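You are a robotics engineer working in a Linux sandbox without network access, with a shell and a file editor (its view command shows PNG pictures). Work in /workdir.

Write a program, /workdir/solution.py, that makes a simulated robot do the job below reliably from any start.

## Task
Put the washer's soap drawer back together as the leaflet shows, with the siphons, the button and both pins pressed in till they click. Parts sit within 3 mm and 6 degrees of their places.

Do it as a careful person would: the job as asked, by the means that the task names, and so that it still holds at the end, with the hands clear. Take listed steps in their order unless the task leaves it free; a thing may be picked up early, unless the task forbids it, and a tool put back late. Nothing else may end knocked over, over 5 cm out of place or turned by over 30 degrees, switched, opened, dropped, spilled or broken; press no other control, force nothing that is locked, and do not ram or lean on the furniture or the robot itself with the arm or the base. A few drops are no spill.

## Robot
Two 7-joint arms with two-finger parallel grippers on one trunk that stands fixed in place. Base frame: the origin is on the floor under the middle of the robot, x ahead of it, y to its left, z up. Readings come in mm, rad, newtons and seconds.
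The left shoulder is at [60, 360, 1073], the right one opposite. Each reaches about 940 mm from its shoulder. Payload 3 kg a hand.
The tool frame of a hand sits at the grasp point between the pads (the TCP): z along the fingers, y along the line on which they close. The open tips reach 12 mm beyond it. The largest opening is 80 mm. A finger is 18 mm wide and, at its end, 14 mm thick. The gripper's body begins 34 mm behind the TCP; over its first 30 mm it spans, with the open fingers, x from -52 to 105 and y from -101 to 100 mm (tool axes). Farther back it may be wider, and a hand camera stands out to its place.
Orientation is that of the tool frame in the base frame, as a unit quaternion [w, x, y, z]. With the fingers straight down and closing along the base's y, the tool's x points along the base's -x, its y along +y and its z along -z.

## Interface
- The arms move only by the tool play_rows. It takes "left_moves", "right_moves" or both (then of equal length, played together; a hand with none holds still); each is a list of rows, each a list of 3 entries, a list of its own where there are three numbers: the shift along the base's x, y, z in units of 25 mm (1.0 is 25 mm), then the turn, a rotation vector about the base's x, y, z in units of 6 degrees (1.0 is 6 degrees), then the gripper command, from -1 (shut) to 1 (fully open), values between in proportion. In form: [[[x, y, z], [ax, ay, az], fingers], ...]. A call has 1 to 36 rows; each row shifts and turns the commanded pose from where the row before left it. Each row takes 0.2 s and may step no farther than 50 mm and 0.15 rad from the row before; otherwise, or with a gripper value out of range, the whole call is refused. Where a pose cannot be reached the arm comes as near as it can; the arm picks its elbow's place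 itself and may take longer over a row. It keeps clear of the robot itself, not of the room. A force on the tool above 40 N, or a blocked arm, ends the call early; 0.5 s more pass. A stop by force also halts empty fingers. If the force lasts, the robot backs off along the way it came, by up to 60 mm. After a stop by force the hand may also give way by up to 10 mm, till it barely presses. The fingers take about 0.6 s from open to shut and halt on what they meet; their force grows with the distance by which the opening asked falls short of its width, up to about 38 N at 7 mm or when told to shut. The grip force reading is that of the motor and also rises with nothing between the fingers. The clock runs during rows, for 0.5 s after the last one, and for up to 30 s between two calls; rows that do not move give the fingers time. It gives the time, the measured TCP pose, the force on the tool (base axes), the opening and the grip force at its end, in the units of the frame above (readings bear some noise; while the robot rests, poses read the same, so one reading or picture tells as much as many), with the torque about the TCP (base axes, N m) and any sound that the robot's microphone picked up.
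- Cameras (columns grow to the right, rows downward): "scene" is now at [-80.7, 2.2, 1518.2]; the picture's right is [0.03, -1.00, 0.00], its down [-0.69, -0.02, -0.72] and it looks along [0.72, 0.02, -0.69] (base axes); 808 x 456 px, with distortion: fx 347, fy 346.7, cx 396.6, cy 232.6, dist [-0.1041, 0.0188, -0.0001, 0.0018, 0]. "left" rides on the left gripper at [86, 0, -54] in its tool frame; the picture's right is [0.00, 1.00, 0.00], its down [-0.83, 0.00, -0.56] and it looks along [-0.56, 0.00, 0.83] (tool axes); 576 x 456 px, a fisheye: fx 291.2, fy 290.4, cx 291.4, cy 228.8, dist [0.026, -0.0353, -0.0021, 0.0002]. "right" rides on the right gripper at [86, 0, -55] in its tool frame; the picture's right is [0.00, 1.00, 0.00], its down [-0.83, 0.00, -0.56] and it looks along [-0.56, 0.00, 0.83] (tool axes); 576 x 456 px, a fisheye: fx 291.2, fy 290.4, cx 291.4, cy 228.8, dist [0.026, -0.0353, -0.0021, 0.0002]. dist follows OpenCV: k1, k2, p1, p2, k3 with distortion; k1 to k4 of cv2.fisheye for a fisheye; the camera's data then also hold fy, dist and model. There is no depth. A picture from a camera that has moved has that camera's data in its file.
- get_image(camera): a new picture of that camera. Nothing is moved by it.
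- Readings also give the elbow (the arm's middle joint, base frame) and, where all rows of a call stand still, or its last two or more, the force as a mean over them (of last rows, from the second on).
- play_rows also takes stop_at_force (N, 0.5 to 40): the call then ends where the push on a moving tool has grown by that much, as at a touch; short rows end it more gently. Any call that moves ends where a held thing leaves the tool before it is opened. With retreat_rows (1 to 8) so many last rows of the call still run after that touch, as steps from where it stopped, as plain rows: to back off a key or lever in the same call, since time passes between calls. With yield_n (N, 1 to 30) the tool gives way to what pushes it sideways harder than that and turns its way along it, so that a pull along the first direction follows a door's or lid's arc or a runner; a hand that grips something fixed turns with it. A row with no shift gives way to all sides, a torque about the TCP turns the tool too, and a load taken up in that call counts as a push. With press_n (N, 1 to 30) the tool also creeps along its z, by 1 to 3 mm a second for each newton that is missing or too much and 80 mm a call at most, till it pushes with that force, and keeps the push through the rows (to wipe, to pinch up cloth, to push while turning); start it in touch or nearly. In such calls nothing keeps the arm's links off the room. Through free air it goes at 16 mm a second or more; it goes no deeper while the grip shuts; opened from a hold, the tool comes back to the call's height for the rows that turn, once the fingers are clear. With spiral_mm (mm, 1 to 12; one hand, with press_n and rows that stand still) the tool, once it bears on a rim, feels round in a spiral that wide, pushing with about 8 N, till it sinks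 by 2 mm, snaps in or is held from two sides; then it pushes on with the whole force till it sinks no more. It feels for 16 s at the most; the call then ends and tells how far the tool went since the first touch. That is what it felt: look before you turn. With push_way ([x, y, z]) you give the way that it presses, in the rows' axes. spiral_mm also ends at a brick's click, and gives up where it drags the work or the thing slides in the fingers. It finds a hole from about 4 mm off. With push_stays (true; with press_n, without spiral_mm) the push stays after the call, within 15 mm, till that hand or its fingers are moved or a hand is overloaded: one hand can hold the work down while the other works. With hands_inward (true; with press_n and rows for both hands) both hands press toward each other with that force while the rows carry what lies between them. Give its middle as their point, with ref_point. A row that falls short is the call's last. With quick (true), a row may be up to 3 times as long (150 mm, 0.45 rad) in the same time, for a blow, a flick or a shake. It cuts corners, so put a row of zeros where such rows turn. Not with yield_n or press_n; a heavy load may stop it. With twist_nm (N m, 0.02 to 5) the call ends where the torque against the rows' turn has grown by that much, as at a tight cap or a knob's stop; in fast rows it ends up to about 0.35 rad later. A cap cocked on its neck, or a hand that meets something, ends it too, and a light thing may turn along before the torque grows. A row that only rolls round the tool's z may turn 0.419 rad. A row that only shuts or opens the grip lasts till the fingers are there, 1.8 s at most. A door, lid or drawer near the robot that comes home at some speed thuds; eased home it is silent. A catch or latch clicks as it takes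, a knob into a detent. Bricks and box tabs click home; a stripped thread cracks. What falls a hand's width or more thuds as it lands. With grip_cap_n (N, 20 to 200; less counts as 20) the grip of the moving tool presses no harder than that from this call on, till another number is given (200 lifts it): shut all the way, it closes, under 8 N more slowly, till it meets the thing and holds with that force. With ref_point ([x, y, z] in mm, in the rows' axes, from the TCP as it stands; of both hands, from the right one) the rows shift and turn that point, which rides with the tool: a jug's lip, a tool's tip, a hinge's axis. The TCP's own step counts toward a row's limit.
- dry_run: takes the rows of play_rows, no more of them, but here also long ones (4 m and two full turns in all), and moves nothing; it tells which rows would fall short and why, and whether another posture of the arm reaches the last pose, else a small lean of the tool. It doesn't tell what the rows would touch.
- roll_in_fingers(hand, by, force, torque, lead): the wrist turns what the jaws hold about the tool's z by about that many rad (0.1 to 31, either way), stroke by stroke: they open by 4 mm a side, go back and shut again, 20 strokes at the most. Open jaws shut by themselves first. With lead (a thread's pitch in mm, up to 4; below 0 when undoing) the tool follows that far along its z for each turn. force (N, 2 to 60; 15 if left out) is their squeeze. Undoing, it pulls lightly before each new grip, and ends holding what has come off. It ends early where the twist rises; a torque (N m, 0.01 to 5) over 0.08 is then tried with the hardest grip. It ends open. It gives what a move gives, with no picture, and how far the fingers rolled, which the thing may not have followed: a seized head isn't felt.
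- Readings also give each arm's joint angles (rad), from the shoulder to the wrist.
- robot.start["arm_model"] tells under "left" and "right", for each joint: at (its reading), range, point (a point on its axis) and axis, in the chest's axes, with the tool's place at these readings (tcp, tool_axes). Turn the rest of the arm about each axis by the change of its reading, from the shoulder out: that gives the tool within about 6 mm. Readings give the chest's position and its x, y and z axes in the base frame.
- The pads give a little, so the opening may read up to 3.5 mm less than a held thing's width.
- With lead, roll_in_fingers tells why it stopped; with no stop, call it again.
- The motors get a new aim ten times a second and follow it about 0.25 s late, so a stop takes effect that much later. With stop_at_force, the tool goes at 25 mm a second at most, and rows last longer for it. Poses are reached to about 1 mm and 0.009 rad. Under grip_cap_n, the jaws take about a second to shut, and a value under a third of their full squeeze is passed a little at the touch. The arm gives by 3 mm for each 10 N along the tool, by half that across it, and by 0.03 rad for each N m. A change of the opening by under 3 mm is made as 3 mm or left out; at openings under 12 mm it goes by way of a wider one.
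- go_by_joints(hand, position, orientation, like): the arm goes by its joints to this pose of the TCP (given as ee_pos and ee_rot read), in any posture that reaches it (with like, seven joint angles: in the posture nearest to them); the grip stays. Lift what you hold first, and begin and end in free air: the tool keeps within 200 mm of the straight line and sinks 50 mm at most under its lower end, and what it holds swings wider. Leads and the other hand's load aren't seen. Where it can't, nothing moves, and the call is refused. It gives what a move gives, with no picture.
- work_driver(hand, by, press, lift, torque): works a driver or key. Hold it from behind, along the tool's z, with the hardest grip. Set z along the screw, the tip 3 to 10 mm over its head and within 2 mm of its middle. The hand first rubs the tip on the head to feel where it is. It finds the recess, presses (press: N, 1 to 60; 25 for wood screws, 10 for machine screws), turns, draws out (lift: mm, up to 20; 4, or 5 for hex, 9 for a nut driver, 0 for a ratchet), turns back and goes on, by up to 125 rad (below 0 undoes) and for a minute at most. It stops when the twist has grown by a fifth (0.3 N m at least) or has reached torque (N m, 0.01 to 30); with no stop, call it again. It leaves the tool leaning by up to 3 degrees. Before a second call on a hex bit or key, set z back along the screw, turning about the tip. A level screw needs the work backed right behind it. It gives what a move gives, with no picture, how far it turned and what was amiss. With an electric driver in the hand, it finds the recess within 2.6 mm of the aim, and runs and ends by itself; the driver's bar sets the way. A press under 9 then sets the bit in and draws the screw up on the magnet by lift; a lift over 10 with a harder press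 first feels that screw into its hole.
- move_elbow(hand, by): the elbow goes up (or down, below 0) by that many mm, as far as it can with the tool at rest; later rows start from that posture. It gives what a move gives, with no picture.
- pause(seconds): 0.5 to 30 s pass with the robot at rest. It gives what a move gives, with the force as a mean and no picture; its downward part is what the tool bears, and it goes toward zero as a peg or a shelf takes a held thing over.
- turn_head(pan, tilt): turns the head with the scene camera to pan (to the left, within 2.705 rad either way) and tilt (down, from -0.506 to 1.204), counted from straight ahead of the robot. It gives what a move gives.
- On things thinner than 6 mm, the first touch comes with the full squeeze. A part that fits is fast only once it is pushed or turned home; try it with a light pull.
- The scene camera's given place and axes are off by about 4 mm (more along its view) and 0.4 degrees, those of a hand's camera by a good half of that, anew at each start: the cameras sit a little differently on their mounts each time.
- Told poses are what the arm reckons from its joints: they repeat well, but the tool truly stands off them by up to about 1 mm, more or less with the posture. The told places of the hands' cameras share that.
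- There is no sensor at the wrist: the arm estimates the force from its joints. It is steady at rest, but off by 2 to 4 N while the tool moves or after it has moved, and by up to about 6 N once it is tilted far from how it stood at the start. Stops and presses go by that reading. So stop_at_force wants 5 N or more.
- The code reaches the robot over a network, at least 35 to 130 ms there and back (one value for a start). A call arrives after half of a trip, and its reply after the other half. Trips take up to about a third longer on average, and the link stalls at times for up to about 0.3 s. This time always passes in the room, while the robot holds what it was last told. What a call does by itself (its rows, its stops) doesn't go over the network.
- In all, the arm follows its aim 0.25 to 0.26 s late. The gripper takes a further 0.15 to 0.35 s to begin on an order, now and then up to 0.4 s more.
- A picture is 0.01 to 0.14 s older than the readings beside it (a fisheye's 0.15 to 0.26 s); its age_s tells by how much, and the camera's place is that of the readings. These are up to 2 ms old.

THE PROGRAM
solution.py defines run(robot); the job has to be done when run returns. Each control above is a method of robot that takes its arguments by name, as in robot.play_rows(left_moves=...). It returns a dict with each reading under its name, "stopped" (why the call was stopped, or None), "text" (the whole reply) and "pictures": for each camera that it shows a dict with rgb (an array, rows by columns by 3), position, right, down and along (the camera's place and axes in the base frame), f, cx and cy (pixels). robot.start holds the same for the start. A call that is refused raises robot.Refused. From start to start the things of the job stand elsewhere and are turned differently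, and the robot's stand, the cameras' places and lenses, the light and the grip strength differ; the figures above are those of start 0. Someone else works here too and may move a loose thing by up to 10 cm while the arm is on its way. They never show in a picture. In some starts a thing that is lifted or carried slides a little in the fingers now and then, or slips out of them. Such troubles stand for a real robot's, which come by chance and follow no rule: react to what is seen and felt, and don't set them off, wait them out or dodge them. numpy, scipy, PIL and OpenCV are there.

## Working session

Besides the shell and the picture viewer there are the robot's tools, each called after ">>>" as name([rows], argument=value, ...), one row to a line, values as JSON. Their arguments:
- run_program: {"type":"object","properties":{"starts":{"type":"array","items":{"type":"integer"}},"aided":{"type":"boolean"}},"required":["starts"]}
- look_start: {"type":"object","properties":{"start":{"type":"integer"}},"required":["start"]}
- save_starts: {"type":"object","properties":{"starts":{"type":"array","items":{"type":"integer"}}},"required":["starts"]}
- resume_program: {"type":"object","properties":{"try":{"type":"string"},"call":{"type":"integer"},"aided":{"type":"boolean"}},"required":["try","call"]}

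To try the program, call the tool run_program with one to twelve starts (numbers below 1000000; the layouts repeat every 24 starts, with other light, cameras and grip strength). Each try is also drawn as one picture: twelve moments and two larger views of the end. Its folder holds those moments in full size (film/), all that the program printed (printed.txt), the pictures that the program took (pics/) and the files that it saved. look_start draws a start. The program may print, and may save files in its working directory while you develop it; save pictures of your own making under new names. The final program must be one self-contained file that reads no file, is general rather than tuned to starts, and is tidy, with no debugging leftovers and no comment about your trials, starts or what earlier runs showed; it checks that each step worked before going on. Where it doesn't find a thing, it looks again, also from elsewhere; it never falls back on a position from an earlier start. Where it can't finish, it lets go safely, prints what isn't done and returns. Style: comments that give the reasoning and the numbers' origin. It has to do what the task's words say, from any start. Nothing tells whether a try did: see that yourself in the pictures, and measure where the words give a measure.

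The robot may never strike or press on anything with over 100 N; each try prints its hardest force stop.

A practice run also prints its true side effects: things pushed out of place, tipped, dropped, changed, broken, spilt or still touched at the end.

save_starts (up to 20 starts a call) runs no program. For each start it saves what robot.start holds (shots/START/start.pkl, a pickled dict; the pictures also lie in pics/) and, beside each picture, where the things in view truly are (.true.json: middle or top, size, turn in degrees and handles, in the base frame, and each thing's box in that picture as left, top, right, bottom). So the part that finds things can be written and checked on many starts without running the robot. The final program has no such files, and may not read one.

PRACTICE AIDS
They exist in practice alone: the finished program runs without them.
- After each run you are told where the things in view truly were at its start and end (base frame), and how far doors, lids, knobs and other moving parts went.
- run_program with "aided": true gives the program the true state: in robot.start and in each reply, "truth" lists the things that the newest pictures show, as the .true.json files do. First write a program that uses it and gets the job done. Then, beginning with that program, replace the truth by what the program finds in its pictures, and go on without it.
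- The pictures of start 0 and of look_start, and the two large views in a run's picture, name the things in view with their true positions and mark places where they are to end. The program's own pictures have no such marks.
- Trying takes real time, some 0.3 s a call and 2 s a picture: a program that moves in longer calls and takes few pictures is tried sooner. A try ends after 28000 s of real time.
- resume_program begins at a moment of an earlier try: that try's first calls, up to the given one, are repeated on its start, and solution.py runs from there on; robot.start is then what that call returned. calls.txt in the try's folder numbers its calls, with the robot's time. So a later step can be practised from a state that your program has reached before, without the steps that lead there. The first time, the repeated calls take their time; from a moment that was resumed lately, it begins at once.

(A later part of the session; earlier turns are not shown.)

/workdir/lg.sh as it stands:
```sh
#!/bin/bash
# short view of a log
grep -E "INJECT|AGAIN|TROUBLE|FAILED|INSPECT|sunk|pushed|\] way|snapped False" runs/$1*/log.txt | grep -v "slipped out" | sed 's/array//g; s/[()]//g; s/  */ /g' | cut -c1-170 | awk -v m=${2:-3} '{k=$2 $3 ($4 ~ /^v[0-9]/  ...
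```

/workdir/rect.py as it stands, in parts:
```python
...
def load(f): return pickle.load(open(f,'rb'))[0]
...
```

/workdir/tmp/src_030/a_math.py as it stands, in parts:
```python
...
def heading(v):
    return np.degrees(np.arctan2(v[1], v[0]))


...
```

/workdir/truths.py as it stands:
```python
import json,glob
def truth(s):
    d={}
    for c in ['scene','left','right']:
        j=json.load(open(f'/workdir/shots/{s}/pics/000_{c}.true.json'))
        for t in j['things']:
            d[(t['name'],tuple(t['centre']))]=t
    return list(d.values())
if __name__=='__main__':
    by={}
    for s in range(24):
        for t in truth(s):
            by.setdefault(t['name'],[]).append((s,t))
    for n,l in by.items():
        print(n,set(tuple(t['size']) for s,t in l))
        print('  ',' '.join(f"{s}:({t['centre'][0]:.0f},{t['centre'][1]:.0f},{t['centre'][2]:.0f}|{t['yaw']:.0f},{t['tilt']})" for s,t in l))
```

>>> run_program(starts=[66,67,68,69,70,71,72,73,77,78,85,89])

```text
start 66: the program ran to its end; ended at 744 s after 408 calls; force stops 0; side effects: none; picture: runs/030_start66/film.png
truly, at the start (base frame, mm): soap drawer body middle [730.0, -14.0, 772.0], turned -105.0 degrees; strainer middle [781.0, 293.0, 778.0], turned -114.0 degrees; gel gate middle [760.0, 248.0, 779.0], turned -114.0 degrees; prewash divider middle [802.0, 339.0, 778.0], turned -114.0 degrees; softener cup middle [508.0, 128.0, 762.0], turned -174.0 degrees; bleach cup middle [587.0, 268.0, 762.0], turned -120.0 degrees; cup cover middle [505.0, -132.0, 749.0], turned 157.0 degrees; drawer front middle [842.0, -308.0, 775.0], turned 94.0 degrees; softener siphon middle [509.0, -266.0, 751.0], turned -117.0 degrees; bleach siphon middle [654.0, -497.0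, 751.0], turned 26.0 degrees; release button middle [653.0, -216.0, 751.0], turned -5.0 degrees; locking pin middle [727.0, -355.0, 748.0], turned -87.0 degrees; locking pin middle [673.0, -281.0, 748.0], turned -118.0 degrees; pin holder middle [680.0, -400.0, 752.0], turned -90.0 degrees; draining block middle [781.0, 293.0, 751.0], turned -114.0 degrees; leaflet middle [986.0, 2.0, 873.0], turned -93.0 degrees
truly, at the end (base frame, mm): soap drawer body middle [700.0, 44.0, 772.0], turned -121.0 degrees; strainer middle [725.0, 140.0, 776.0], turned 59.0 degrees; gel gate middle [690.0, 83.0, 777.0], turned 59.0 degrees; prewash divider middle [660.0, 31.0, 777.0], turned 59.0 degrees; softener cup middle [751.0, 56.0, 766.0], turned -121.0 degrees; bleach cup middle [717.0, -4.0, 766.0], turned -120.0 degrees; cup cover middle [735.0, 25.0, 804.0], turned -121.0 degrees; drawer front middle [640.0, -57.0, 775.0], turned -121.0 degrees; softener siphon middle [751.0, 56.0, 781.0], turned -122.0 degrees; bleach siphon middle [717.0, -4.0, 781.0], turned -112.0 degrees; release button middle [786.0, 113.0, 794.0], turned 150.0 degrees; locking pin middle [612.0, -22.0, 796.0], turned 158.0 degrees; locking pin middle [685.0, -65.0, 796.0], turned 160.0 degrees; pin holder middle [680.0, -400.0, 752.0], turned -90.0 degrees
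All parts were fitted.

start 67: the program ran to its end; ended at 815 s after 425 calls; force stops 0; side effects: none; picture: runs/030_start67/film.png
truly, at the start (base frame, mm): soap drawer body middle [788.0, 115.0, 772.0], turned 106.0 degrees; strainer middle [724.0, 346.0, 778.0], turned -90.0 degrees; gel gate middle [724.0, 296.0, 779.0], turned -90.0 degrees; prewash divider middle [724.0, 396.0, 778.0], turned -90.0 degrees; softener cup middle [882.0, 344.0, 762.0], turned -37.0 degrees; bleach cup middle [591.0, 386.0, 762.0], turned -129.0 degrees; cup cover middle [610.0, 65.0, 749.0], turned -90.0 degrees; drawer front middle [637.0, -162.0, 775.0], turned 118.0 degrees; softener siphon middle [803.0, -120.0, 751.0], turned -156.0 degrees; bleach siphon middle [563.0, -263.0, 751.0], turned 24.0 degrees; release button middle [639.0, -382.0, 751.0], turned -109.0 degrees; locking pin middle [501.0, -141.0, 748.0], turned -169.0 degrees; locking pin middle [827.0, -189.0, 748.0], turned -36.0 degrees; pin holder middle [730.0, -300.0, 752.0], turned -90.0 degrees
truly, at the end (base frame, mm): soap drawer body middle [707.0, 84.0, 772.0], turned -120.0 degrees; strainer middle [730.0, 181.0, 776.0], turned 60.0 degrees; gel gate middle [696.0, 122.0, 777.0], turned 60.0 degrees; prewash divider middle [667.0, 70.0, 777.0], turned 60.0 degrees; softener cup middle [758.0, 97.0, 766.0], turned 60.0 degrees; bleach cup middle [725.0, 36.0, 766.0], turned -120.0 degrees; cup cover middle [742.0, 66.0, 804.0], turned 61.0 degrees; drawer front middle [649.0, -17.0, 775.0], turned -120.0 degrees; softener siphon middle [758.0, 97.0, 781.0], turned -120.0 degrees; bleach siphon middle [725.0, 36.0, 781.0], turned -112.0 degrees; release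 button middle [792.0, 154.0, 794.0], turned 151.0 degrees; locking pin middle [693.0, -25.0, 797.0], turned 139.0 degrees; locking pin middle [620.0, 17.0, 796.0], turned 158.0 degrees
All parts were fitted.

start 68: the program ran to its end; ended at 811 s after 426 calls; force stops 0; side effects: none; picture: runs/030_start68/film.png
truly, at the start (base frame, mm): soap drawer body middle [675.0, 107.0, 772.0], turned 81.0 degrees; strainer middle [667.0, 338.0, 778.0], turned -96.0 degrees; gel gate middle [662.0, 288.0, 779.0], turned -96.0 degrees; prewash divider middle [673.0, 387.0, 778.0], turned -96.0 degrees; softener cup middle [882.0, 318.0, 762.0], turned -54.0 degrees; bleach cup middle [629.0, 498.0, 762.0], turned 130.0 degrees; cup cover middle [491.0, 315.0, 749.0], turned 69.0 degrees; drawer front middle [592.0, -145.0, 775.0], turned -45.0 degrees; softener siphon middle [669.0, -377.0, 751.0], turned 41.0 degrees; bleach siphon middle [541.0, 17.0, 751.0], turned -72.0 degrees; release button middle [779.0, -119.0, 751.0], turned 72.0 degrees; locking pin middle [841.0, -338.0, 748.0], turned 3.0 degrees; locking pin middle [553.0, -326.0, 748.0], turned -179.0 degrees; pin holder middle [680.0, -300.0, 752.0], turned -90.0 degrees; draining block middle [667.0, 338.0, 751.0], turned -96.0 degrees
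truly, at the end (base frame, mm): soap drawer body middle [675.0, 109.0, 772.0], turned 81.0 degrees; strainer middle [687.0, 10.0, 776.0], turned 81.0 degrees; gel gate middle [698.0, 76.0, 777.0], turned 81.0 degrees; prewash divider middle [708.0, 135.0, 777.0], turned 81.0 degrees; softener cup middle [632.0, 79.0, 766.0], turned 81.0 degrees; bleach cup middle [641.0, 147.0, 766.0], turned -99.0 degrees; cup cover middle [637.0, 113.0, 804.0], turned 81.0 degrees; drawer front middle [693.0, 225.0, 775.0], turned 82.0 degrees; softener siphon middle [632.0, 79.0, 781.0], turned -108.0 degrees; bleach siphon middle [641.0, 147.0, 781.0], turned -90.0 degrees; release button middle [621.0, 13.0, 794.0], turned 173.0 degrees; locking pin middle [733.0, 202.0, 796.0], turned 161.0 degrees; locking pin middle [650.0, 215.0, 796.0], turned 162.0 degrees; draining block middle [667.0, 338.0, 751.0], turned -96.0 degrees
All parts were fitted.

start 69: the program ran to its end; ended at 762 s after 415 calls; force stops 0; side effects: none; picture: runs/030_start69/film.png
truly, at the start (base frame, mm): soap drawer body middle [619.0, -55.0, 772.0], turned -70.0 degrees; strainer middle [671.0, 201.0, 778.0], turned -86.0 degrees; gel gate middle [675.0, 151.0, 779.0], turned -86.0 degrees; prewash divider middle [668.0, 251.0, 778.0], turned -86.0 degrees; softener cup middle [483.0, 158.0, 762.0], turned -154.0 degrees; bleach cup middle [491.0, 326.0, 762.0], turned 144.0 degrees; cup cover middle [463.0, -44.0, 749.0], turned -90.0 degrees; drawer front middle [782.0, -90.0, 775.0], turned 172.0 degrees; softener siphon middle [692.0, -472.0, 751.0], turned 41.0 degrees; bleach siphon middle [548.0, -267.0, 751.0], turned -94.0 degrees; release button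 middle [776.0, -454.0, 751.0], turned 0.0 degrees; locking pin middle [496.0, -366.0, 748.0], turned -114.0 degrees; locking pin middle [718.0, -225.0, 748.0], turned -122.0 degrees; draining block middle [671.0, 201.0, 751.0], turned -86.0 degrees; pin holder middle [680.0, -400.0, 752.0], turned -90.0 degrees; leaflet middle [971.0, 98.0, 873.0], turned -81.0 degrees
truly, at the end (base frame, mm): soap drawer body middle [616.0, -35.0, 772.0], turned -100.0 degrees; strainer middle [606.0, 64.0, 776.0], turned -100.0 degrees; gel gate middle [595.0, -2.0, 777.0], turned -100.0 degrees; prewash divider middle [584.0, -60.0, 777.0], turned -100.0 degrees; softener cup middle [661.0, -6.0, 766.0], turned 80.0 degrees; bleach cup middle [649.0, -74.0, 766.0], turned -100.0 degrees; cup cover middle [655.0, -40.0, 804.0], turned -100.0 degrees; drawer front middle [596.0, -150.0, 775.0], turned -100.0 degrees; softener siphon middle [661.0, -6.0, 781.0], turned -118.0 degrees; bleach siphon middle [649.0, -74.0, 781.0], turned -102.0 degrees; release button middle [673.0, 59.0, 794.0], turned 169.0 degrees; locking pin middle [640.0, -142.0, 796.0], turned 159.0 degrees; locking pin middle [557.0, -127.0, 796.0], turned -149.0 degrees; pin holder middle [680.0, -400.0, 752.0], turned -90.0 degrees
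All parts were fitted.

start 70: the program ran to its end; ended at 707 s after 385 calls; force stops 0; side effects: none; picture: runs/030_start70/film.png
truly, at the start (base frame, mm): soap drawer body middle [616.0, 128.0, 772.0], turned -86.0 degrees; strainer middle [631.0, 370.0, 778.0], turned -79.0 degrees; gel gate middle [641.0, 321.0, 779.0], turned -79.0 degrees; prewash divider middle [621.0, 419.0, 778.0], turned -79.0 degrees; softener cup middle [460.0, 504.0, 762.0], turned 49.0 degrees; bleach cup middle [804.0, 431.0, 762.0], turned -147.0 degrees; cup cover middle [446.0, 241.0, 749.0], turned -125.0 degrees; drawer front middle [440.0, 59.0, 775.0], turned -51.0 degrees; softener siphon middle [434.0, -43.0, 751.0], turned 169.0 degrees; bleach siphon middle [509.0, -319.0, 751.0], turned -38.0 degrees; release button middle [527.0, -63.0, 751.0], turned 174.0 degrees; locking pin middle [738.0, 5.0, 748.0], turned -73.0 degrees; locking pin middle [740.0, -296.0, 748.0], turned 148.0 degrees; draining block middle [631.0, 370.0, 751.0], turned -79.0 degrees; pin holder middle [630.0, -250.0, 752.0], turned -90.0 degrees
truly, at the end (base frame, mm): soap drawer body middle [537.0, 140.0, 772.0], turned -161.0 degrees; strainer middle [618.0, 198.0, 776.0], turned 19.0 degrees; gel gate middle [555.0, 176.0, 777.0], turned -161.0 degrees; prewash divider middle [498.0, 156.0, 777.0], turned 19.0 degrees; softener cup middle [584.0, 116.0, 766.0], turned 19.0 degrees; bleach cup middle [518.0, 93.0, 766.0], turned -161.0 degrees; cup cover middle [552.0, 104.0, 804.0], turned 19.0 degrees; drawer front middle [426.0, 102.0, 775.0], turned -161.0 degrees; softener siphon middle [584.0, 116.0, 781.0], turned 11.0 degrees; bleach siphon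 middle [518.0, 93.0, 781.0], turned -163.0 degrees; release button middle [647.0, 137.0, 794.0], turned 102.0 degrees; locking pin middle [455.0, 68.0, 796.0], turned 118.0 degrees; locking pin middle [428.0, 147.0, 796.0], turned 100.0 degrees; draining block middle [631.0, 370.0, 751.0], turned -79.0 degrees
All parts were fitted.

start 71: the program ran to its end; ended at 831 s after 437 calls; force stops 0; side effects: none; picture: runs/030_start71/film.png
truly, at the start (base frame, mm): soap drawer body middle [706.0, -24.0, 772.0], turned -83.0 degrees; strainer middle [663.0, 295.0, 778.0], turned -67.0 degrees; gel gate middle [683.0, 249.0, 779.0], turned -67.0 degrees; prewash divider middle [644.0, 341.0, 778.0], turned -67.0 degrees; softener cup middle [849.0, 228.0, 762.0], turned -20.0 degrees; bleach cup middle [544.0, 36.0, 762.0], turned 14.0 degrees; cup cover middle [508.0, -107.0, 749.0], turned 82.0 degrees; drawer front middle [625.0, -295.0, 775.0], turned 124.0 degrees; softener siphon middle [773.0, -197.0, 751.0], turned 64.0 degrees; bleach siphon middle [407.0, -131.0, 750.0], turned -152.0 degrees; release button middle [859.0, -409.0, 751.0], turned 106.0 degrees; locking pin middle [815.0, -421.0, 748.0], turned -14.0 degrees; locking pin middle [489.0, -248.0, 748.0], turned -149.0 degrees; draining block middle [663.0, 295.0, 751.0], turned -67.0 degrees; pin holder middle [680.0, -400.0, 752.0], turned -90.0 degrees
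truly, at the end (base frame, mm): soap drawer body middle [706.0, -30.0, 772.0], turned -82.0 degrees; strainer middle [665.0, 61.0, 776.0], turned -82.0 degrees; gel gate middle [674.0, -5.0, 777.0], turned -82.0 degrees; prewash divider middle [682.0, -65.0, 777.0], turned -82.0 degrees; softener cup middle [739.0, 11.0, 766.0], turned -82.0 degrees; bleach cup middle [748.0, -57.0, 766.0], turned -82.0 degrees; cup cover middle [744.0, -23.0, 804.0], turned -82.0 degrees; drawer front middle [721.0, -146.0, 775.0], turned -82.0 degrees; softener siphon middle [739.0, 11.0, 781.0], turned -91.0 degrees; bleach siphon middle [748.0, -57.0, 781.0], turned 101.0 degrees; release button middle [730.0, 77.0, 794.0], turned 176.0 degrees; locking pin middle [678.0, -136.0, 796.0], turned 177.0 degrees; locking pin middle [761.0, -125.0, 796.0], turned -165.0 degrees; pin holder middle [680.0, -400.0, 752.0], turned -90.0 degrees
All parts were fitted.

start 72: the program ran to its end; ended at 855 s after 454 calls; force stops 0; side effects: none; picture: runs/030_start72/film.png
truly, at the start (base frame, mm): soap drawer body middle [764.0, 6.0, 772.0], turned -104.0 degrees; strainer middle [787.0, 323.0, 778.0], turned -89.0 degrees; gel gate middle [788.0, 273.0, 779.0], turned -89.0 degrees; prewash divider middle [786.0, 373.0, 778.0], turned -89.0 degrees; softener cup middle [787.0, 453.0, 762.0], turned 60.0 degrees; bleach cup middle [669.0, 226.0, 762.0], turned -1.0 degrees; cup cover middle [620.0, -65.0, 749.0], turned -87.0 degrees; drawer front middle [907.0, -243.0, 775.0], turned 77.0 degrees; softener siphon middle [641.0, -345.0, 751.0], turned -39.0 degrees; bleach siphon middle [737.0, -461.0, 751.0], turned 81.0 degrees; release button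 middle [692.0, -260.0, 751.0], turned 82.0 degrees; locking pin middle [701.0, -205.0, 748.0], turned 153.0 degrees; locking pin middle [625.0, -263.0, 748.0], turned 101.0 degrees; pin holder middle [780.0, -350.0, 752.0], turned -90.0 degrees
truly, at the end (base frame, mm): soap drawer body middle [710.0, 87.0, 772.0], turned -104.0 degrees; strainer middle [706.0, 187.0, 776.0], turned 76.0 degrees; gel gate middle [690.0, 122.0, 777.0], turned 76.0 degrees; prewash divider middle [676.0, 63.0, 777.0], turned 76.0 degrees; softener cup middle [756.0, 113.0, 766.0], turned 76.0 degrees; bleach cup middle [741.0, 45.0, 766.0], turned -104.0 degrees; cup cover middle [748.0, 79.0, 804.0], turned -104.0 degrees; drawer front middle [682.0, -26.0, 775.0], turned -104.0 degrees; softener siphon middle [756.0, 113.0, 781.0], turned -102.0 degrees; bleach siphon middle [741.0, 45.0, 781.0], turned -103.0 degrees; release button middle [773.0, 177.0, 794.0], turned 165.0 degrees; locking pin middle [645.0, -1.0, 796.0], turned 157.0 degrees; locking pin middle [726.0, -21.0, 796.0], turned 173.0 degrees
All parts were fitted.

start 73: the program ran to its end; ended at 713 s after 363 calls; force stops 0; side effects: sd front on the floor; picture: runs/030_start73/film.png
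truly, at the start (base frame, mm): soap drawer body middle [759.0, 49.0, 772.0], turned -68.0 degrees; strainer middle [858.0, 300.0, 778.0], turned -91.0 degrees; gel gate middle [858.0, 250.0, 779.0], turned -91.0 degrees; prewash divider middle [859.0, 350.0, 778.0], turned -91.0 degrees; softener cup middle [681.0, 255.0, 762.0], turned 111.0 degrees; bleach cup middle [586.0, 440.0, 762.0], turned -25.0 degrees; cup cover middle [572.0, 81.0, 749.0], turned 106.0 degrees; drawer front middle [616.0, -176.0, 775.0], turned 130.0 degrees; softener siphon middle [580.0, -339.0, 751.0], turned 80.0 degrees; bleach siphon middle [781.0, -185.0, 751.0], turned -82.0 degrees; release button middle [844.0, -140.0, 751.0], turned 119.0 degrees; locking pin middle [899.0, -117.0, 748.0], turned -68.0 degrees; locking pin middle [605.0, -274.0, 748.0], turned 89.0 degrees; pin holder middle [780.0, -350.0, 752.0], turned -90.0 degrees; draining block middle [858.0, 300.0, 751.0], turned -91.0 degrees
truly, at the end (base frame, mm): soap drawer body middle [683.0, 74.0, 772.0], turned -143.0 degrees; strainer middle [742.0, 154.0, 776.0], turned 37.0 degrees; gel gate middle [689.0, 113.0, 777.0], turned 38.0 degrees; prewash divider middle [641.0, 76.0, 777.0], turned 37.0 degrees; softener cup middle [735.0, 66.0, 766.0], turned -143.0 degrees; bleach cup middle [680.0, 23.0, 766.0], turned 37.0 degrees; cup cover middle [708.0, 43.0, 804.0], turned -142.0 degrees; drawer front middle [705.0, -450.0, 17.0], turned -3.0 degrees; softener siphon middle [735.0, 66.0, 781.0], turned -151.0 degrees; bleach siphon middle [680.0, 23.0, 781.0], turned -143.0 degrees; release button middle [788.0, 105.0, 794.0], turned 142.0 degrees; locking pin middle [899.0, -117.0, 748.0], turned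 -68.0 degrees; locking pin middle [605.0, -274.0, 748.0], turned 89.0 degrees
Stopped: the front was not found again.
Not fitted: front, first pin, second pin.

start 77: the program ran to its end; ended at 755 s after 427 calls; force stops 0; side effects: none; picture: runs/030_start77/film.png
truly, at the start (base frame, mm): soap drawer body middle [774.0, -3.0, 772.0], turned 4.0 degrees; strainer middle [761.0, 206.0, 778.0], turned -51.0 degrees; gel gate middle [793.0, 167.0, 779.0], turned -51.0 degrees; prewash divider middle [730.0, 245.0, 778.0], turned -51.0 degrees; softener cup middle [579.0, 252.0, 762.0], turned -82.0 degrees; bleach cup middle [688.0, 419.0, 762.0], turned 8.0 degrees; cup cover middle [557.0, 83.0, 749.0], turned 89.0 degrees; drawer front middle [564.0, -254.0, 775.0], turned -57.0 degrees; softener siphon middle [603.0, -467.0, 751.0], turned 44.0 degrees; bleach siphon middle [618.0, -353.0, 751.0], turned -2.0 degrees; release button middle [836.0, -194.0, 751.0], turned 134.0 degrees; locking pin middle [552.0, -119.0, 748.0], turned -108.0 degrees; locking pin middle [678.0, -149.0, 748.0], turned -153.0 degrees; draining block middle [761.0, 206.0, 751.0], turned -51.0 degrees; pin holder middle [730.0, -350.0, 752.0], turned -90.0 degrees
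truly, at the end (base frame, mm): soap drawer body middle [641.0, 48.0, 772.0], turned 169.0 degrees; strainer middle [741.0, 56.0, 776.0], turned -11.0 degrees; gel gate middle [675.0, 69.0, 777.0], turned -11.0 degrees; prewash divider middle [616.0, 81.0, 777.0], turned -11.0 degrees; softener cup middle [670.0, 3.0, 766.0], turned -11.0 degrees; bleach cup middle [603.0, 15.0, 766.0], turned 169.0 degrees; cup cover middle [636.0, 10.0, 804.0], turned 169.0 degrees; drawer front middle [527.0, 70.0, 775.0], turned 169.0 degrees; softener siphon middle [670.0, 3.0, 781.0], turned 159.0 degrees; bleach siphon middle [603.0, 15.0, 781.0], turned 173.0 degrees; release button middle [735.0, -10.0, 794.0], turned -87.0 degrees; locking pin middle [550.0, 109.0, 796.0], turned -93.0 degrees; locking pin middle [534.0, 26.0, 796.0], turned -106.0 degrees
All parts were fitted.

start 78: the program ran to its end; ended at 823 s after 437 calls; force stops 0; side effects: none; picture: runs/030_start78/film.png
truly, at the start (base frame, mm): soap drawer body middle [600.0, 19.0, 772.0], turned 24.0 degrees; strainer middle [679.0, 295.0, 778.0], turned -101.0 degrees; gel gate middle [669.0, 246.0, 779.0], turned -101.0 degrees; prewash divider middle [689.0, 344.0, 778.0], turned -101.0 degrees; softener cup middle [530.0, 364.0, 762.0], turned 156.0 degrees; bleach cup middle [455.0, 227.0, 762.0], turned 46.0 degrees; cup cover middle [378.0, -10.0, 749.0], turned -67.0 degrees; drawer front middle [655.0, -206.0, 775.0], turned 88.0 degrees; softener siphon middle [474.0, -156.0, 751.0], turned 59.0 degrees; bleach siphon middle [418.0, -319.0, 751.0], turned -72.0 degrees; release button middle [686.0, -124.0, 751.0], turned -169.0 degrees; locking pin middle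 [770.0, -246.0, 748.0], turned -109.0 degrees; locking pin middle [763.0, -453.0, 748.0], turned 41.0 degrees; draining block middle [679.0, 295.0, 751.0], turned -101.0 degrees; pin holder middle [580.0, -400.0, 752.0], turned -90.0 degrees; leaflet middle [853.0, 16.0, 873.0], turned -90.0 degrees
truly, at the end (base frame, mm): soap drawer body middle [581.0, 50.0, 772.0], turned -171.0 degrees; strainer middle [672.0, 93.0, 776.0], turned -171.0 degrees; gel gate middle [605.0, 82.0, 777.0], turned -171.0 degrees; prewash divider middle [546.0, 73.0, 777.0], turned -171.0 degrees; softener cup middle [623.0, 17.0, 766.0], turned -171.0 degrees; bleach cup middle [555.0, 7.0, 766.0], turned 9.0 degrees; cup cover middle [590.0, 12.0, 804.0], turned 9.0 degrees; drawer front middle [465.0, 32.0, 775.0], turned -171.0 degrees; softener siphon middle [623.0, 17.0, 781.0], turned -173.0 degrees; bleach siphon middle [555.0, 7.0, 781.0], turned -172.0 degrees; release button middle [689.0, 28.0, 794.0], turned 99.0 degrees; locking pin middle [488.0, -7.0, 796.0], turned 89.0 degrees; locking pin middle [475.0, 76.0, 796.0], turned -71.0 degrees; pin holder middle [580.0, -400.0, 752.0], turned -90.0 degrees
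All parts were fitted.

start 85: the program ran to its end; ended at 153 s after 64 calls; force stops 0; side effects: none; picture: runs/030_start85/film.png
truly, at the start (base frame, mm): soap drawer body middle [793.0, 130.0, 772.0], turned 59.0 degrees; strainer middle [793.0, 375.0, 778.0], turned -90.0 degrees; gel gate middle [793.0, 325.0, 779.0], turned -90.0 degrees; prewash divider middle [793.0, 425.0, 778.0], turned -90.0 degrees; softener cup middle [891.0, 386.0, 762.0], turned 100.0 degrees; bleach cup middle [685.0, 469.0, 762.0], turned 142.0 degrees; cup cover middle [591.0, 190.0, 749.0], turned -79.0 degrees; drawer front middle [733.0, -71.0, 775.0], turned -94.0 degrees; softener siphon middle [619.0, -113.0, 751.0], turned 109.0 degrees; bleach siphon middle [729.0, -139.0, 751.0], turned -1.0 degrees; release button middle [880.0, -76.0, 751.0], turned -106.0 degrees; locking pin middle [598.0, 19.0, 748.0], turned -157.0 degrees; locking pin middle [550.0, -245.0, 748.0], turned -163.0 degrees; pin holder middle [780.0, -250.0, 752.0], turned -90.0 degrees; draining block middle [793.0, 375.0, 751.0], turned -90.0 degrees
truly, at the end (base frame, mm): soap drawer body middle [742.0, 129.0, 772.0], turned -105.0 degrees; strainer middle [793.0, 375.0, 778.0], turned -90.0 degrees; gel gate middle [793.0, 325.0, 779.0], turned -90.0 degrees; prewash divider middle [711.0, 129.0, 745.0], turned -10.0 degrees; softener cup middle [891.0, 386.0, 762.0], turned 100.0 degrees; bleach cup middle [685.0, 469.0, 762.0], turned 142.0 degrees; cup cover middle [591.0, 190.0, 749.0], turned -79.0 degrees; drawer front middle [728.0, -143.0, 766.0], turned -91.0 degrees; softener siphon middle [619.0, -113.0, 751.0], turned 109.0 degrees; bleach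 siphon middle [728.0, -187.0, 750.0], turned -40.0 degrees; release button middle [880.0, -76.0, 751.0], turned -106.0 degrees; locking pin middle [598.0, 19.0, 748.0], turned -157.0 degrees; locking pin middle [550.0, -245.0, 748.0], turned -163.0 degrees
Stopped: the divider lies where the fingers cannot get at it.
Not fitted: divider, gate, strainer, bleach cup, softener cup, bleach siphon, softener siphon, cover, button, front, first pin, second pin.

start 89: the program ran to its end; ended at 743 s after 408 calls; force stops 0; side effects: none; picture: runs/030_start89/film.png
truly, at the start (base frame, mm): soap drawer body middle [738.0, 53.0, 772.0], turned -11.0 degrees; strainer middle [810.0, 254.0, 778.0], turned -67.0 degrees; gel gate middle [829.0, 208.0, 779.0], turned -67.0 degrees; prewash divider middle [790.0, 300.0, 778.0], turned -67.0 degrees; softener cup middle [522.0, 142.0, 762.0], turned 80.0 degrees; bleach cup middle [676.0, 347.0, 762.0], turned -88.0 degrees; cup cover middle [522.0, -37.0, 749.0], turned -76.0 degrees; drawer front middle [838.0, -165.0, 775.0], turned 2.0 degrees; softener siphon middle [765.0, -116.0, 751.0], turned -105.0 degrees; bleach siphon middle [583.0, -191.0, 751.0], turned 110.0 degrees; release button middle [693.0, -80.0, 751.0], turned -24.0 degrees; locking pin middle [647.0, -257.0, 748.0], turned -113.0 degrees; locking pin middle [823.0, -472.0, 748.0], turned 176.0 degrees; draining block middle [810.0, 254.0, 751.0], turned -67.0 degrees; pin holder middle [730.0, -400.0, 752.0], turned -90.0 degrees
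truly, at the end (base frame, mm): soap drawer body middle [676.0, 133.0, 772.0], turned -71.0 degrees; strainer middle [619.0, 214.0, 776.0], turned -72.0 degrees; gel gate middle [640.0, 151.0, 777.0], turned -72.0 degrees; prewash divider middle [659.0, 94.0, 777.0], turned -71.0 degrees; softener cup middle [701.0, 179.0, 766.0], turned -71.0 degrees; bleach cup middle [723.0, 113.0, 766.0], turned 109.0 degrees; cup cover middle [713.0, 146.0, 804.0], turned 109.0 degrees; drawer front middle [713.0, 21.0, 775.0], turned -71.0 degrees; softener siphon middle [701.0, 179.0, 781.0], turned -62.0 degrees; bleach siphon middle [723.0, 113.0, 781.0], turned -72.0 degrees; release button middle [680.0, 242.0, 794.0], turned -174.0 degrees; locking pin middle [668.0, 23.0, 796.0], turned -152.0 degrees; locking pin middle [748.0, 50.0, 796.0], turned -173.0 degrees
All parts were fitted.
```

```bash
cd /workdir && p(){ awk -v a=$2 -v b=$3 '{n=substr($1,2,length($1)-2)+0} n>=a && n<=b' runs/030_start$1/log.txt | cut -c1-170; echo; }; grep -n "checkpoint front" runs/030_start73/log.txt; sed -n '/checkpoint front/,$p' runs/030_start73/log.txt | cut -c1-170 | head -24; echo; p 85 0 70 | head -30; for s in 66 67 68 69 70 71 72 77 78 89; do echo == $s; ./lg.sh 030_start$s | grep -v INSPECT | cut -c1-110; done
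```

```text
157:[313] == checkpoint front
[313] == checkpoint front
[315] locate front v068 0.81 0.85/279 [-0.5  1.1 -0.   0.   0.   0.2]
[320] grasp front 7.6 8
[322]    >> stopped in row 5 (left hand): the held thing left the tool; the commanded pose is now the measured one
[323]    >> heard: thud, thud
[324] TROUBLE the front slipped out of the fingers
[325] unwind right 0 [-2.6  0.8  2.2  2.6 -0.7  1.3  0.1]
[328] travel right 930 2.5 0.3 [ 0.1  0.3  0.2  2.  -0.1  0.8 -3.2]
[335] AGAIN front v069 0.04 [ 426.2 -299.2  775. ] tilt 0 in body [434.9 137.7  35. ] true []
[336] travel right 929 1.3 0.3 [ 0.4 -0.7 -0.8  2.6 -0.5  1.2 -0. ]
[362] AGAIN front v073 0.08 [272.6 638.9 775. ] tilt 0 in body [ -17.6 -698.3   35. ] true []
[362] FAILED ^^^^^^^^^^^^^^^^^^^^
  File "solution.py", line 1898, in step
    self.find_again(next(iter(self.missing)))
    ~~~~~~~~~~~~~~~^^^^^^^^^^^^^^^^^^^^^^^^^^
  File "solution.py", line 1644, in find_again
    raise Stuck(f'the {name} was not found again')
<run_path>.Stuck: the front was not found again


[20] == checkpoint body
[22] locate body v001 0.04 0.05/479 [22.7 -0.8 -0.6  0.   0.  -5.2]
[22] TROUBLE the body was not where it had been
[23] travel left 834 1.0 0.0 [-0.2  1.2  1.1  1.1 -1.   1.4 -2.5]
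[25] travel left 929 0.8 0.3 [-0.2  1.1  1.   1.1 -0.9  1.3 -1.5]
[27] travel left 930 0.8 0.4 [-0.1  1.   0.8  1.1 -0.7  1.3  0. ]
[30] AGAIN body v002 0.87 [808.3  72.7 766.6] tilt 0 in body [-38.8 -42.2  26.6] true []
[32] locate body v006 0.96 0.97/452 [ 0.1 -0.1 -1.1  0.   0.   0. ]
[37] grasp body 58.1 58
[39] travel left 879 1.7 0.6 [-0.2  1.3  0.9  1.1 -0.9  1.2 -1.1]
[40] load body v007 0.87/337 [-0.9  0.1 -0.3 -0.1 -0.1  0.2] 58.1
[44] locate body v008 0.94 0.94/461 [ 0.3  0.9 -0.8  0.   0.  -0.6]
[44] == checkpoint divider
[46] locate divider v009 0.98 0.98/89 [ 2.1  0.6 -0.7 -0.1 -1.3 -0.5]
[51] grasp divider 43.3 44.0
[53]    >> stopped in row 20 (left hand): the held thing left the tool; the commanded pose is now the measured one
[55] TROUBLE the divider slipped out of the fingers
[56] travel left 930 0.9 0.1 [-0.6  1.   1.2  1.5 -1.   1.3 -2.4]
[58] travel left 930 0.7 0.1 [-0.6  0.9  1.1  1.5 -0.9  1.2 -1.4]
[60] travel left 929 1.6 0.2 [-0.4  0.8  0.9  1.6 -0.7  1.1  0.1]
[63] AGAIN divider v010 0.72 [711.2 128.4 744.6] tilt 90 in body [ 11.9 -29.8   4.6] true []
[63] FAILED  else self.freeing_moves(name)
                                                     ~~~~~~~~~~~~~~~~~~^^^^^^
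  File "solution.py", line 1451, in freeing_moves
    raise Stuck(f'the {name} lies where the fingers cannot get at it')
<run_path>.Stuck: the divider lies where the fingers cannot get at it


== 66
== 67
== 68
[350] TROUBLE the body was not where it had been
[358] AGAIN body v074 0.54 [675.4 108.9 766.2] tilt 0 in body [ 4.6 0.1 26.2] true []
== 69
== 70
== 71
== 72
[245] way cover right seat w12 o28 lean10 [ 0. 0. 20.4] [-0. -0.2 -1. ]
[316] way front right seat w8 o24 lean20 [ 6.9 0. 75.4] [-0. -0.3 -0.9]
[337] AGAIN front v073 0.76 [ 902.9 -249.5 775.4] tilt 0 in body [291.5 265.9 35.4] true []
[337] way front right seat w8 o24 lean20 [ 6.9 0. 75.4] [-0. -0.3 -0.9]
== 77
== 78
[268] TROUBLE the front was not where it had been
[279] AGAIN front v056 0.80 [ 569.3 -267.4 775.4] tilt 0 in body [ 63.8 313. 35.4] true []
== 89
```

View /workdir/runs/030_start85/film.png

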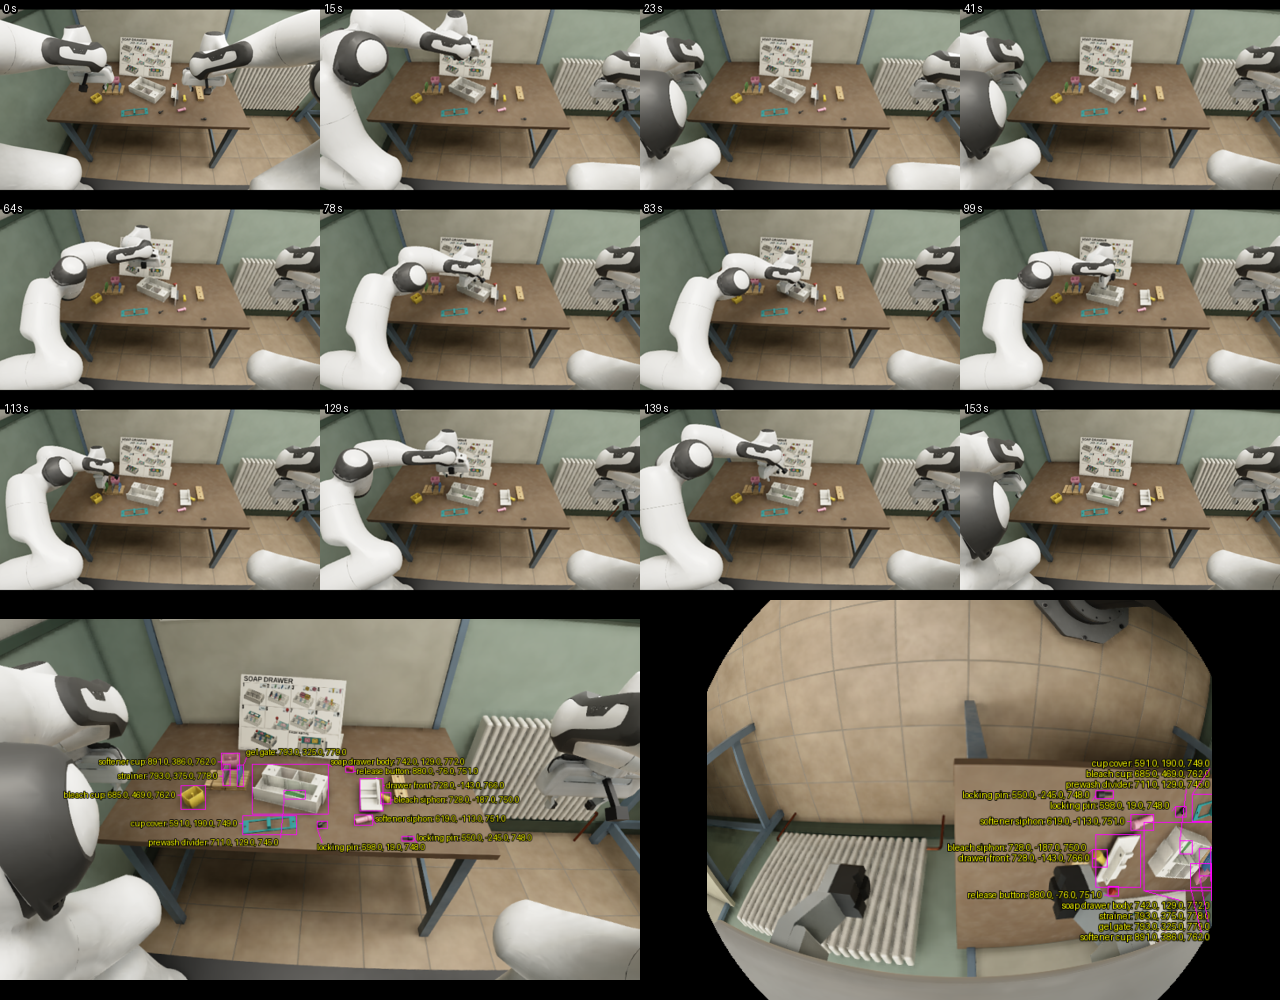

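```bash
cd /workdir && sed -n '/checkpoint front/,/checkpoint first/p' runs/030_start72/log.txt | cut -c1-150 | head -22; grep -h "load front" runs/030*/log.txt | cut -c1-100 | awk 'NR%2==0' | head -20; grep -E "^(31[3-9]|32[0-6]) " runs/030_start73/calls.txt | tr '\n' ';'; ls runs/030_start73/film; python - <<'EOF'
import pickle
from dev import *
c,at,seated,area,arms=pickle.load(open('runs/030_start73/cp_front.pkl','rb')); print({k:(v[:3,3].round(),round(heading(v[:3,0]))) for k,v in at.items()},area)
EOF
```

```text
[316] == checkpoint front
[316] way front right seat w8 o24 lean20 [ 6.9  0.  75.4] [-0.  -0.3 -0.9]
[317] travel left 859 2.0 0.1 [ 0.3 -0.7 -0.7  2.6 -0.5  1.2 -0. ]
[317] unwind right 0 [-2.6  0.9  2.2  2.6 -0.7  1.3  0.1]
[321] locate front v072 0.82 0.88/200 [ 1.5 -1.5 -0.   0.   0.  -0. ]
[326] grasp front 7.4 8
[329] TROUBLE the front slipped out of the fingers
[337] AGAIN front v073 0.76 [ 902.9 -249.5  775.4] tilt 0 in body [291.5 265.9  35.4] true []
[337] way front right seat w8 o24 lean20 [ 6.9  0.  75.4] [-0.  -0.3 -0.9]
[338] travel right 865 2.4 0.3 [ 0.   1.2  0.3  0.8 -0.5  0.9 -2.5]
[339] locate front v077 0.89 0.91/200 [ 0.1 -0.5 -0.   0.   0.  -0.1]
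[344] grasp front 7.4 8
[347] locate body v078 0.86 0.86/401 [ 3.7  0.1 -0.7  0.   0.  -0.4]
[347] load front v079 0.79/153 [-1.9  0.   0.4 -0.   0.2 -0. ] 7.4
[349] locate body v080 0.87 0.87/431 [ 0.1 -0.  -0.4  0.   0.   0.2]
[349] load front v081 0.77/155 [-1.4  0.   0.3 -0.   0.1 -0.1] 7.4
[351] down [18.4 -0.2 50.3 -0.1 -0.2 -0.1] F [-1.7 -2.6 -0.9] 7.4
[352]    >> stopped in row 7 (right hand): felt
[352] down [16.5 -0.3 46.9 -0.2  0.1 -0.1] F [-0.8 -1.6  1.2] 7.4
[354] locate body v082 0.88 0.88/430 [-0.2 -0.2 -0.3  0.   0.   0.1]
[354] load front v083 0.74/154 [-1.4 -0.   0.3  0.   0.1 -0.1] 7.4
[356] down [17.7  0.  49.7  0.2  0.   0.2] F [-0.4 -1.  -0.8] 7.4
[298] load front v062 0.93/287 [-0.3 -0.1  0.4 -0.4  0.2  0.2] 7.6
[323] load front v069 0.91/290 [-0.6  0.1  0.7  0.5  0.1  0.2] 7.4
[309] load front v063 0.96/269 [-1.7  0.   0.8 -0.   0.6  0.1] 7.7
[316] load front v067 0.95/269 [-1.6  0.   0.8  0.   0.5  0.1] 7.7
[298] load front v062 0.97/295 [-1.   0.   0.  -0.2  0.5  0.1] 7.5
[305] load front v066 0.96/295 [-1.   0.1 -0.  -0.2  0.4  0.2] 7.5
[281] load front v060 0.92/268 [-0.3 -0.1 -0.2  0.1  0.3  0. ] 7.4
[320] load front v071 0.92/290 [ 0.2  0.1 -0.   0.2  0.3  0.1] 7.5
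[347] load front v079 0.79/153 [-1.9  0.   0.4 -0.   0.2 -0. ] 7.4
[354] load front v083 0.74/154 [-1.4 -0.   0.3  0.   0.1 -0.1] 7.4
[327] load front v069 0.87/283 [-1.2 -0.  -0.6  0.3  0.2  0. ] 7.6
[247] load front v050 0.98/288 [-1.6 -0.   0.3 -0.   0.  -0.1] 7.7
[330] load front v071 0.97/291 [ 0.   0.   0.2 -0.   0.6  0.1] 7.7
[313] load front v065 0.96/281 [-0.2  0.   0.6 -0.9  0.3  0.3] 7.6
313 589.6 s play_rows;314 594.0 s play_rows;315 594.2 s get_image;316 596.3 s play_rows;317 597.5 s play_rows;318 599.8 s play_rows;319 601.2 s play_rows;320 603.2 s play_rows;321 604.4 s play_rows;322 606.1 s play_rows;323 607.5 s play_rows;324 609.1 s play_rows;325 614.4 s play_rows;326 617.2 s play_rows;00_0s.png
01_35s.png
02_74s.png
03_101s.png
04_139s.png
05_180s.png
06_248s.png
07_308s.png
08_383s.png
09_476s.png
10_594s.png
11_713s.png
{'leaflet': (array([976., -63., 740.]), 1), 'body': (array([686.,  76., 740.]), -142), 'front': (array([ 617., -176.,  740.]), 130), 'draining block': (array([858., 299., 740.]), 89), 'pin holder': (array([ 780., -348.,  740.]), 90), 'first pin': (array([ 589., -277.,  749.]), -169), 'second pin': (array([ 882., -120.,  749.]), -168)} [[ 523.93 1024.55]
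 [-370.28  473.44]
 [   0.      0.  ]]
```

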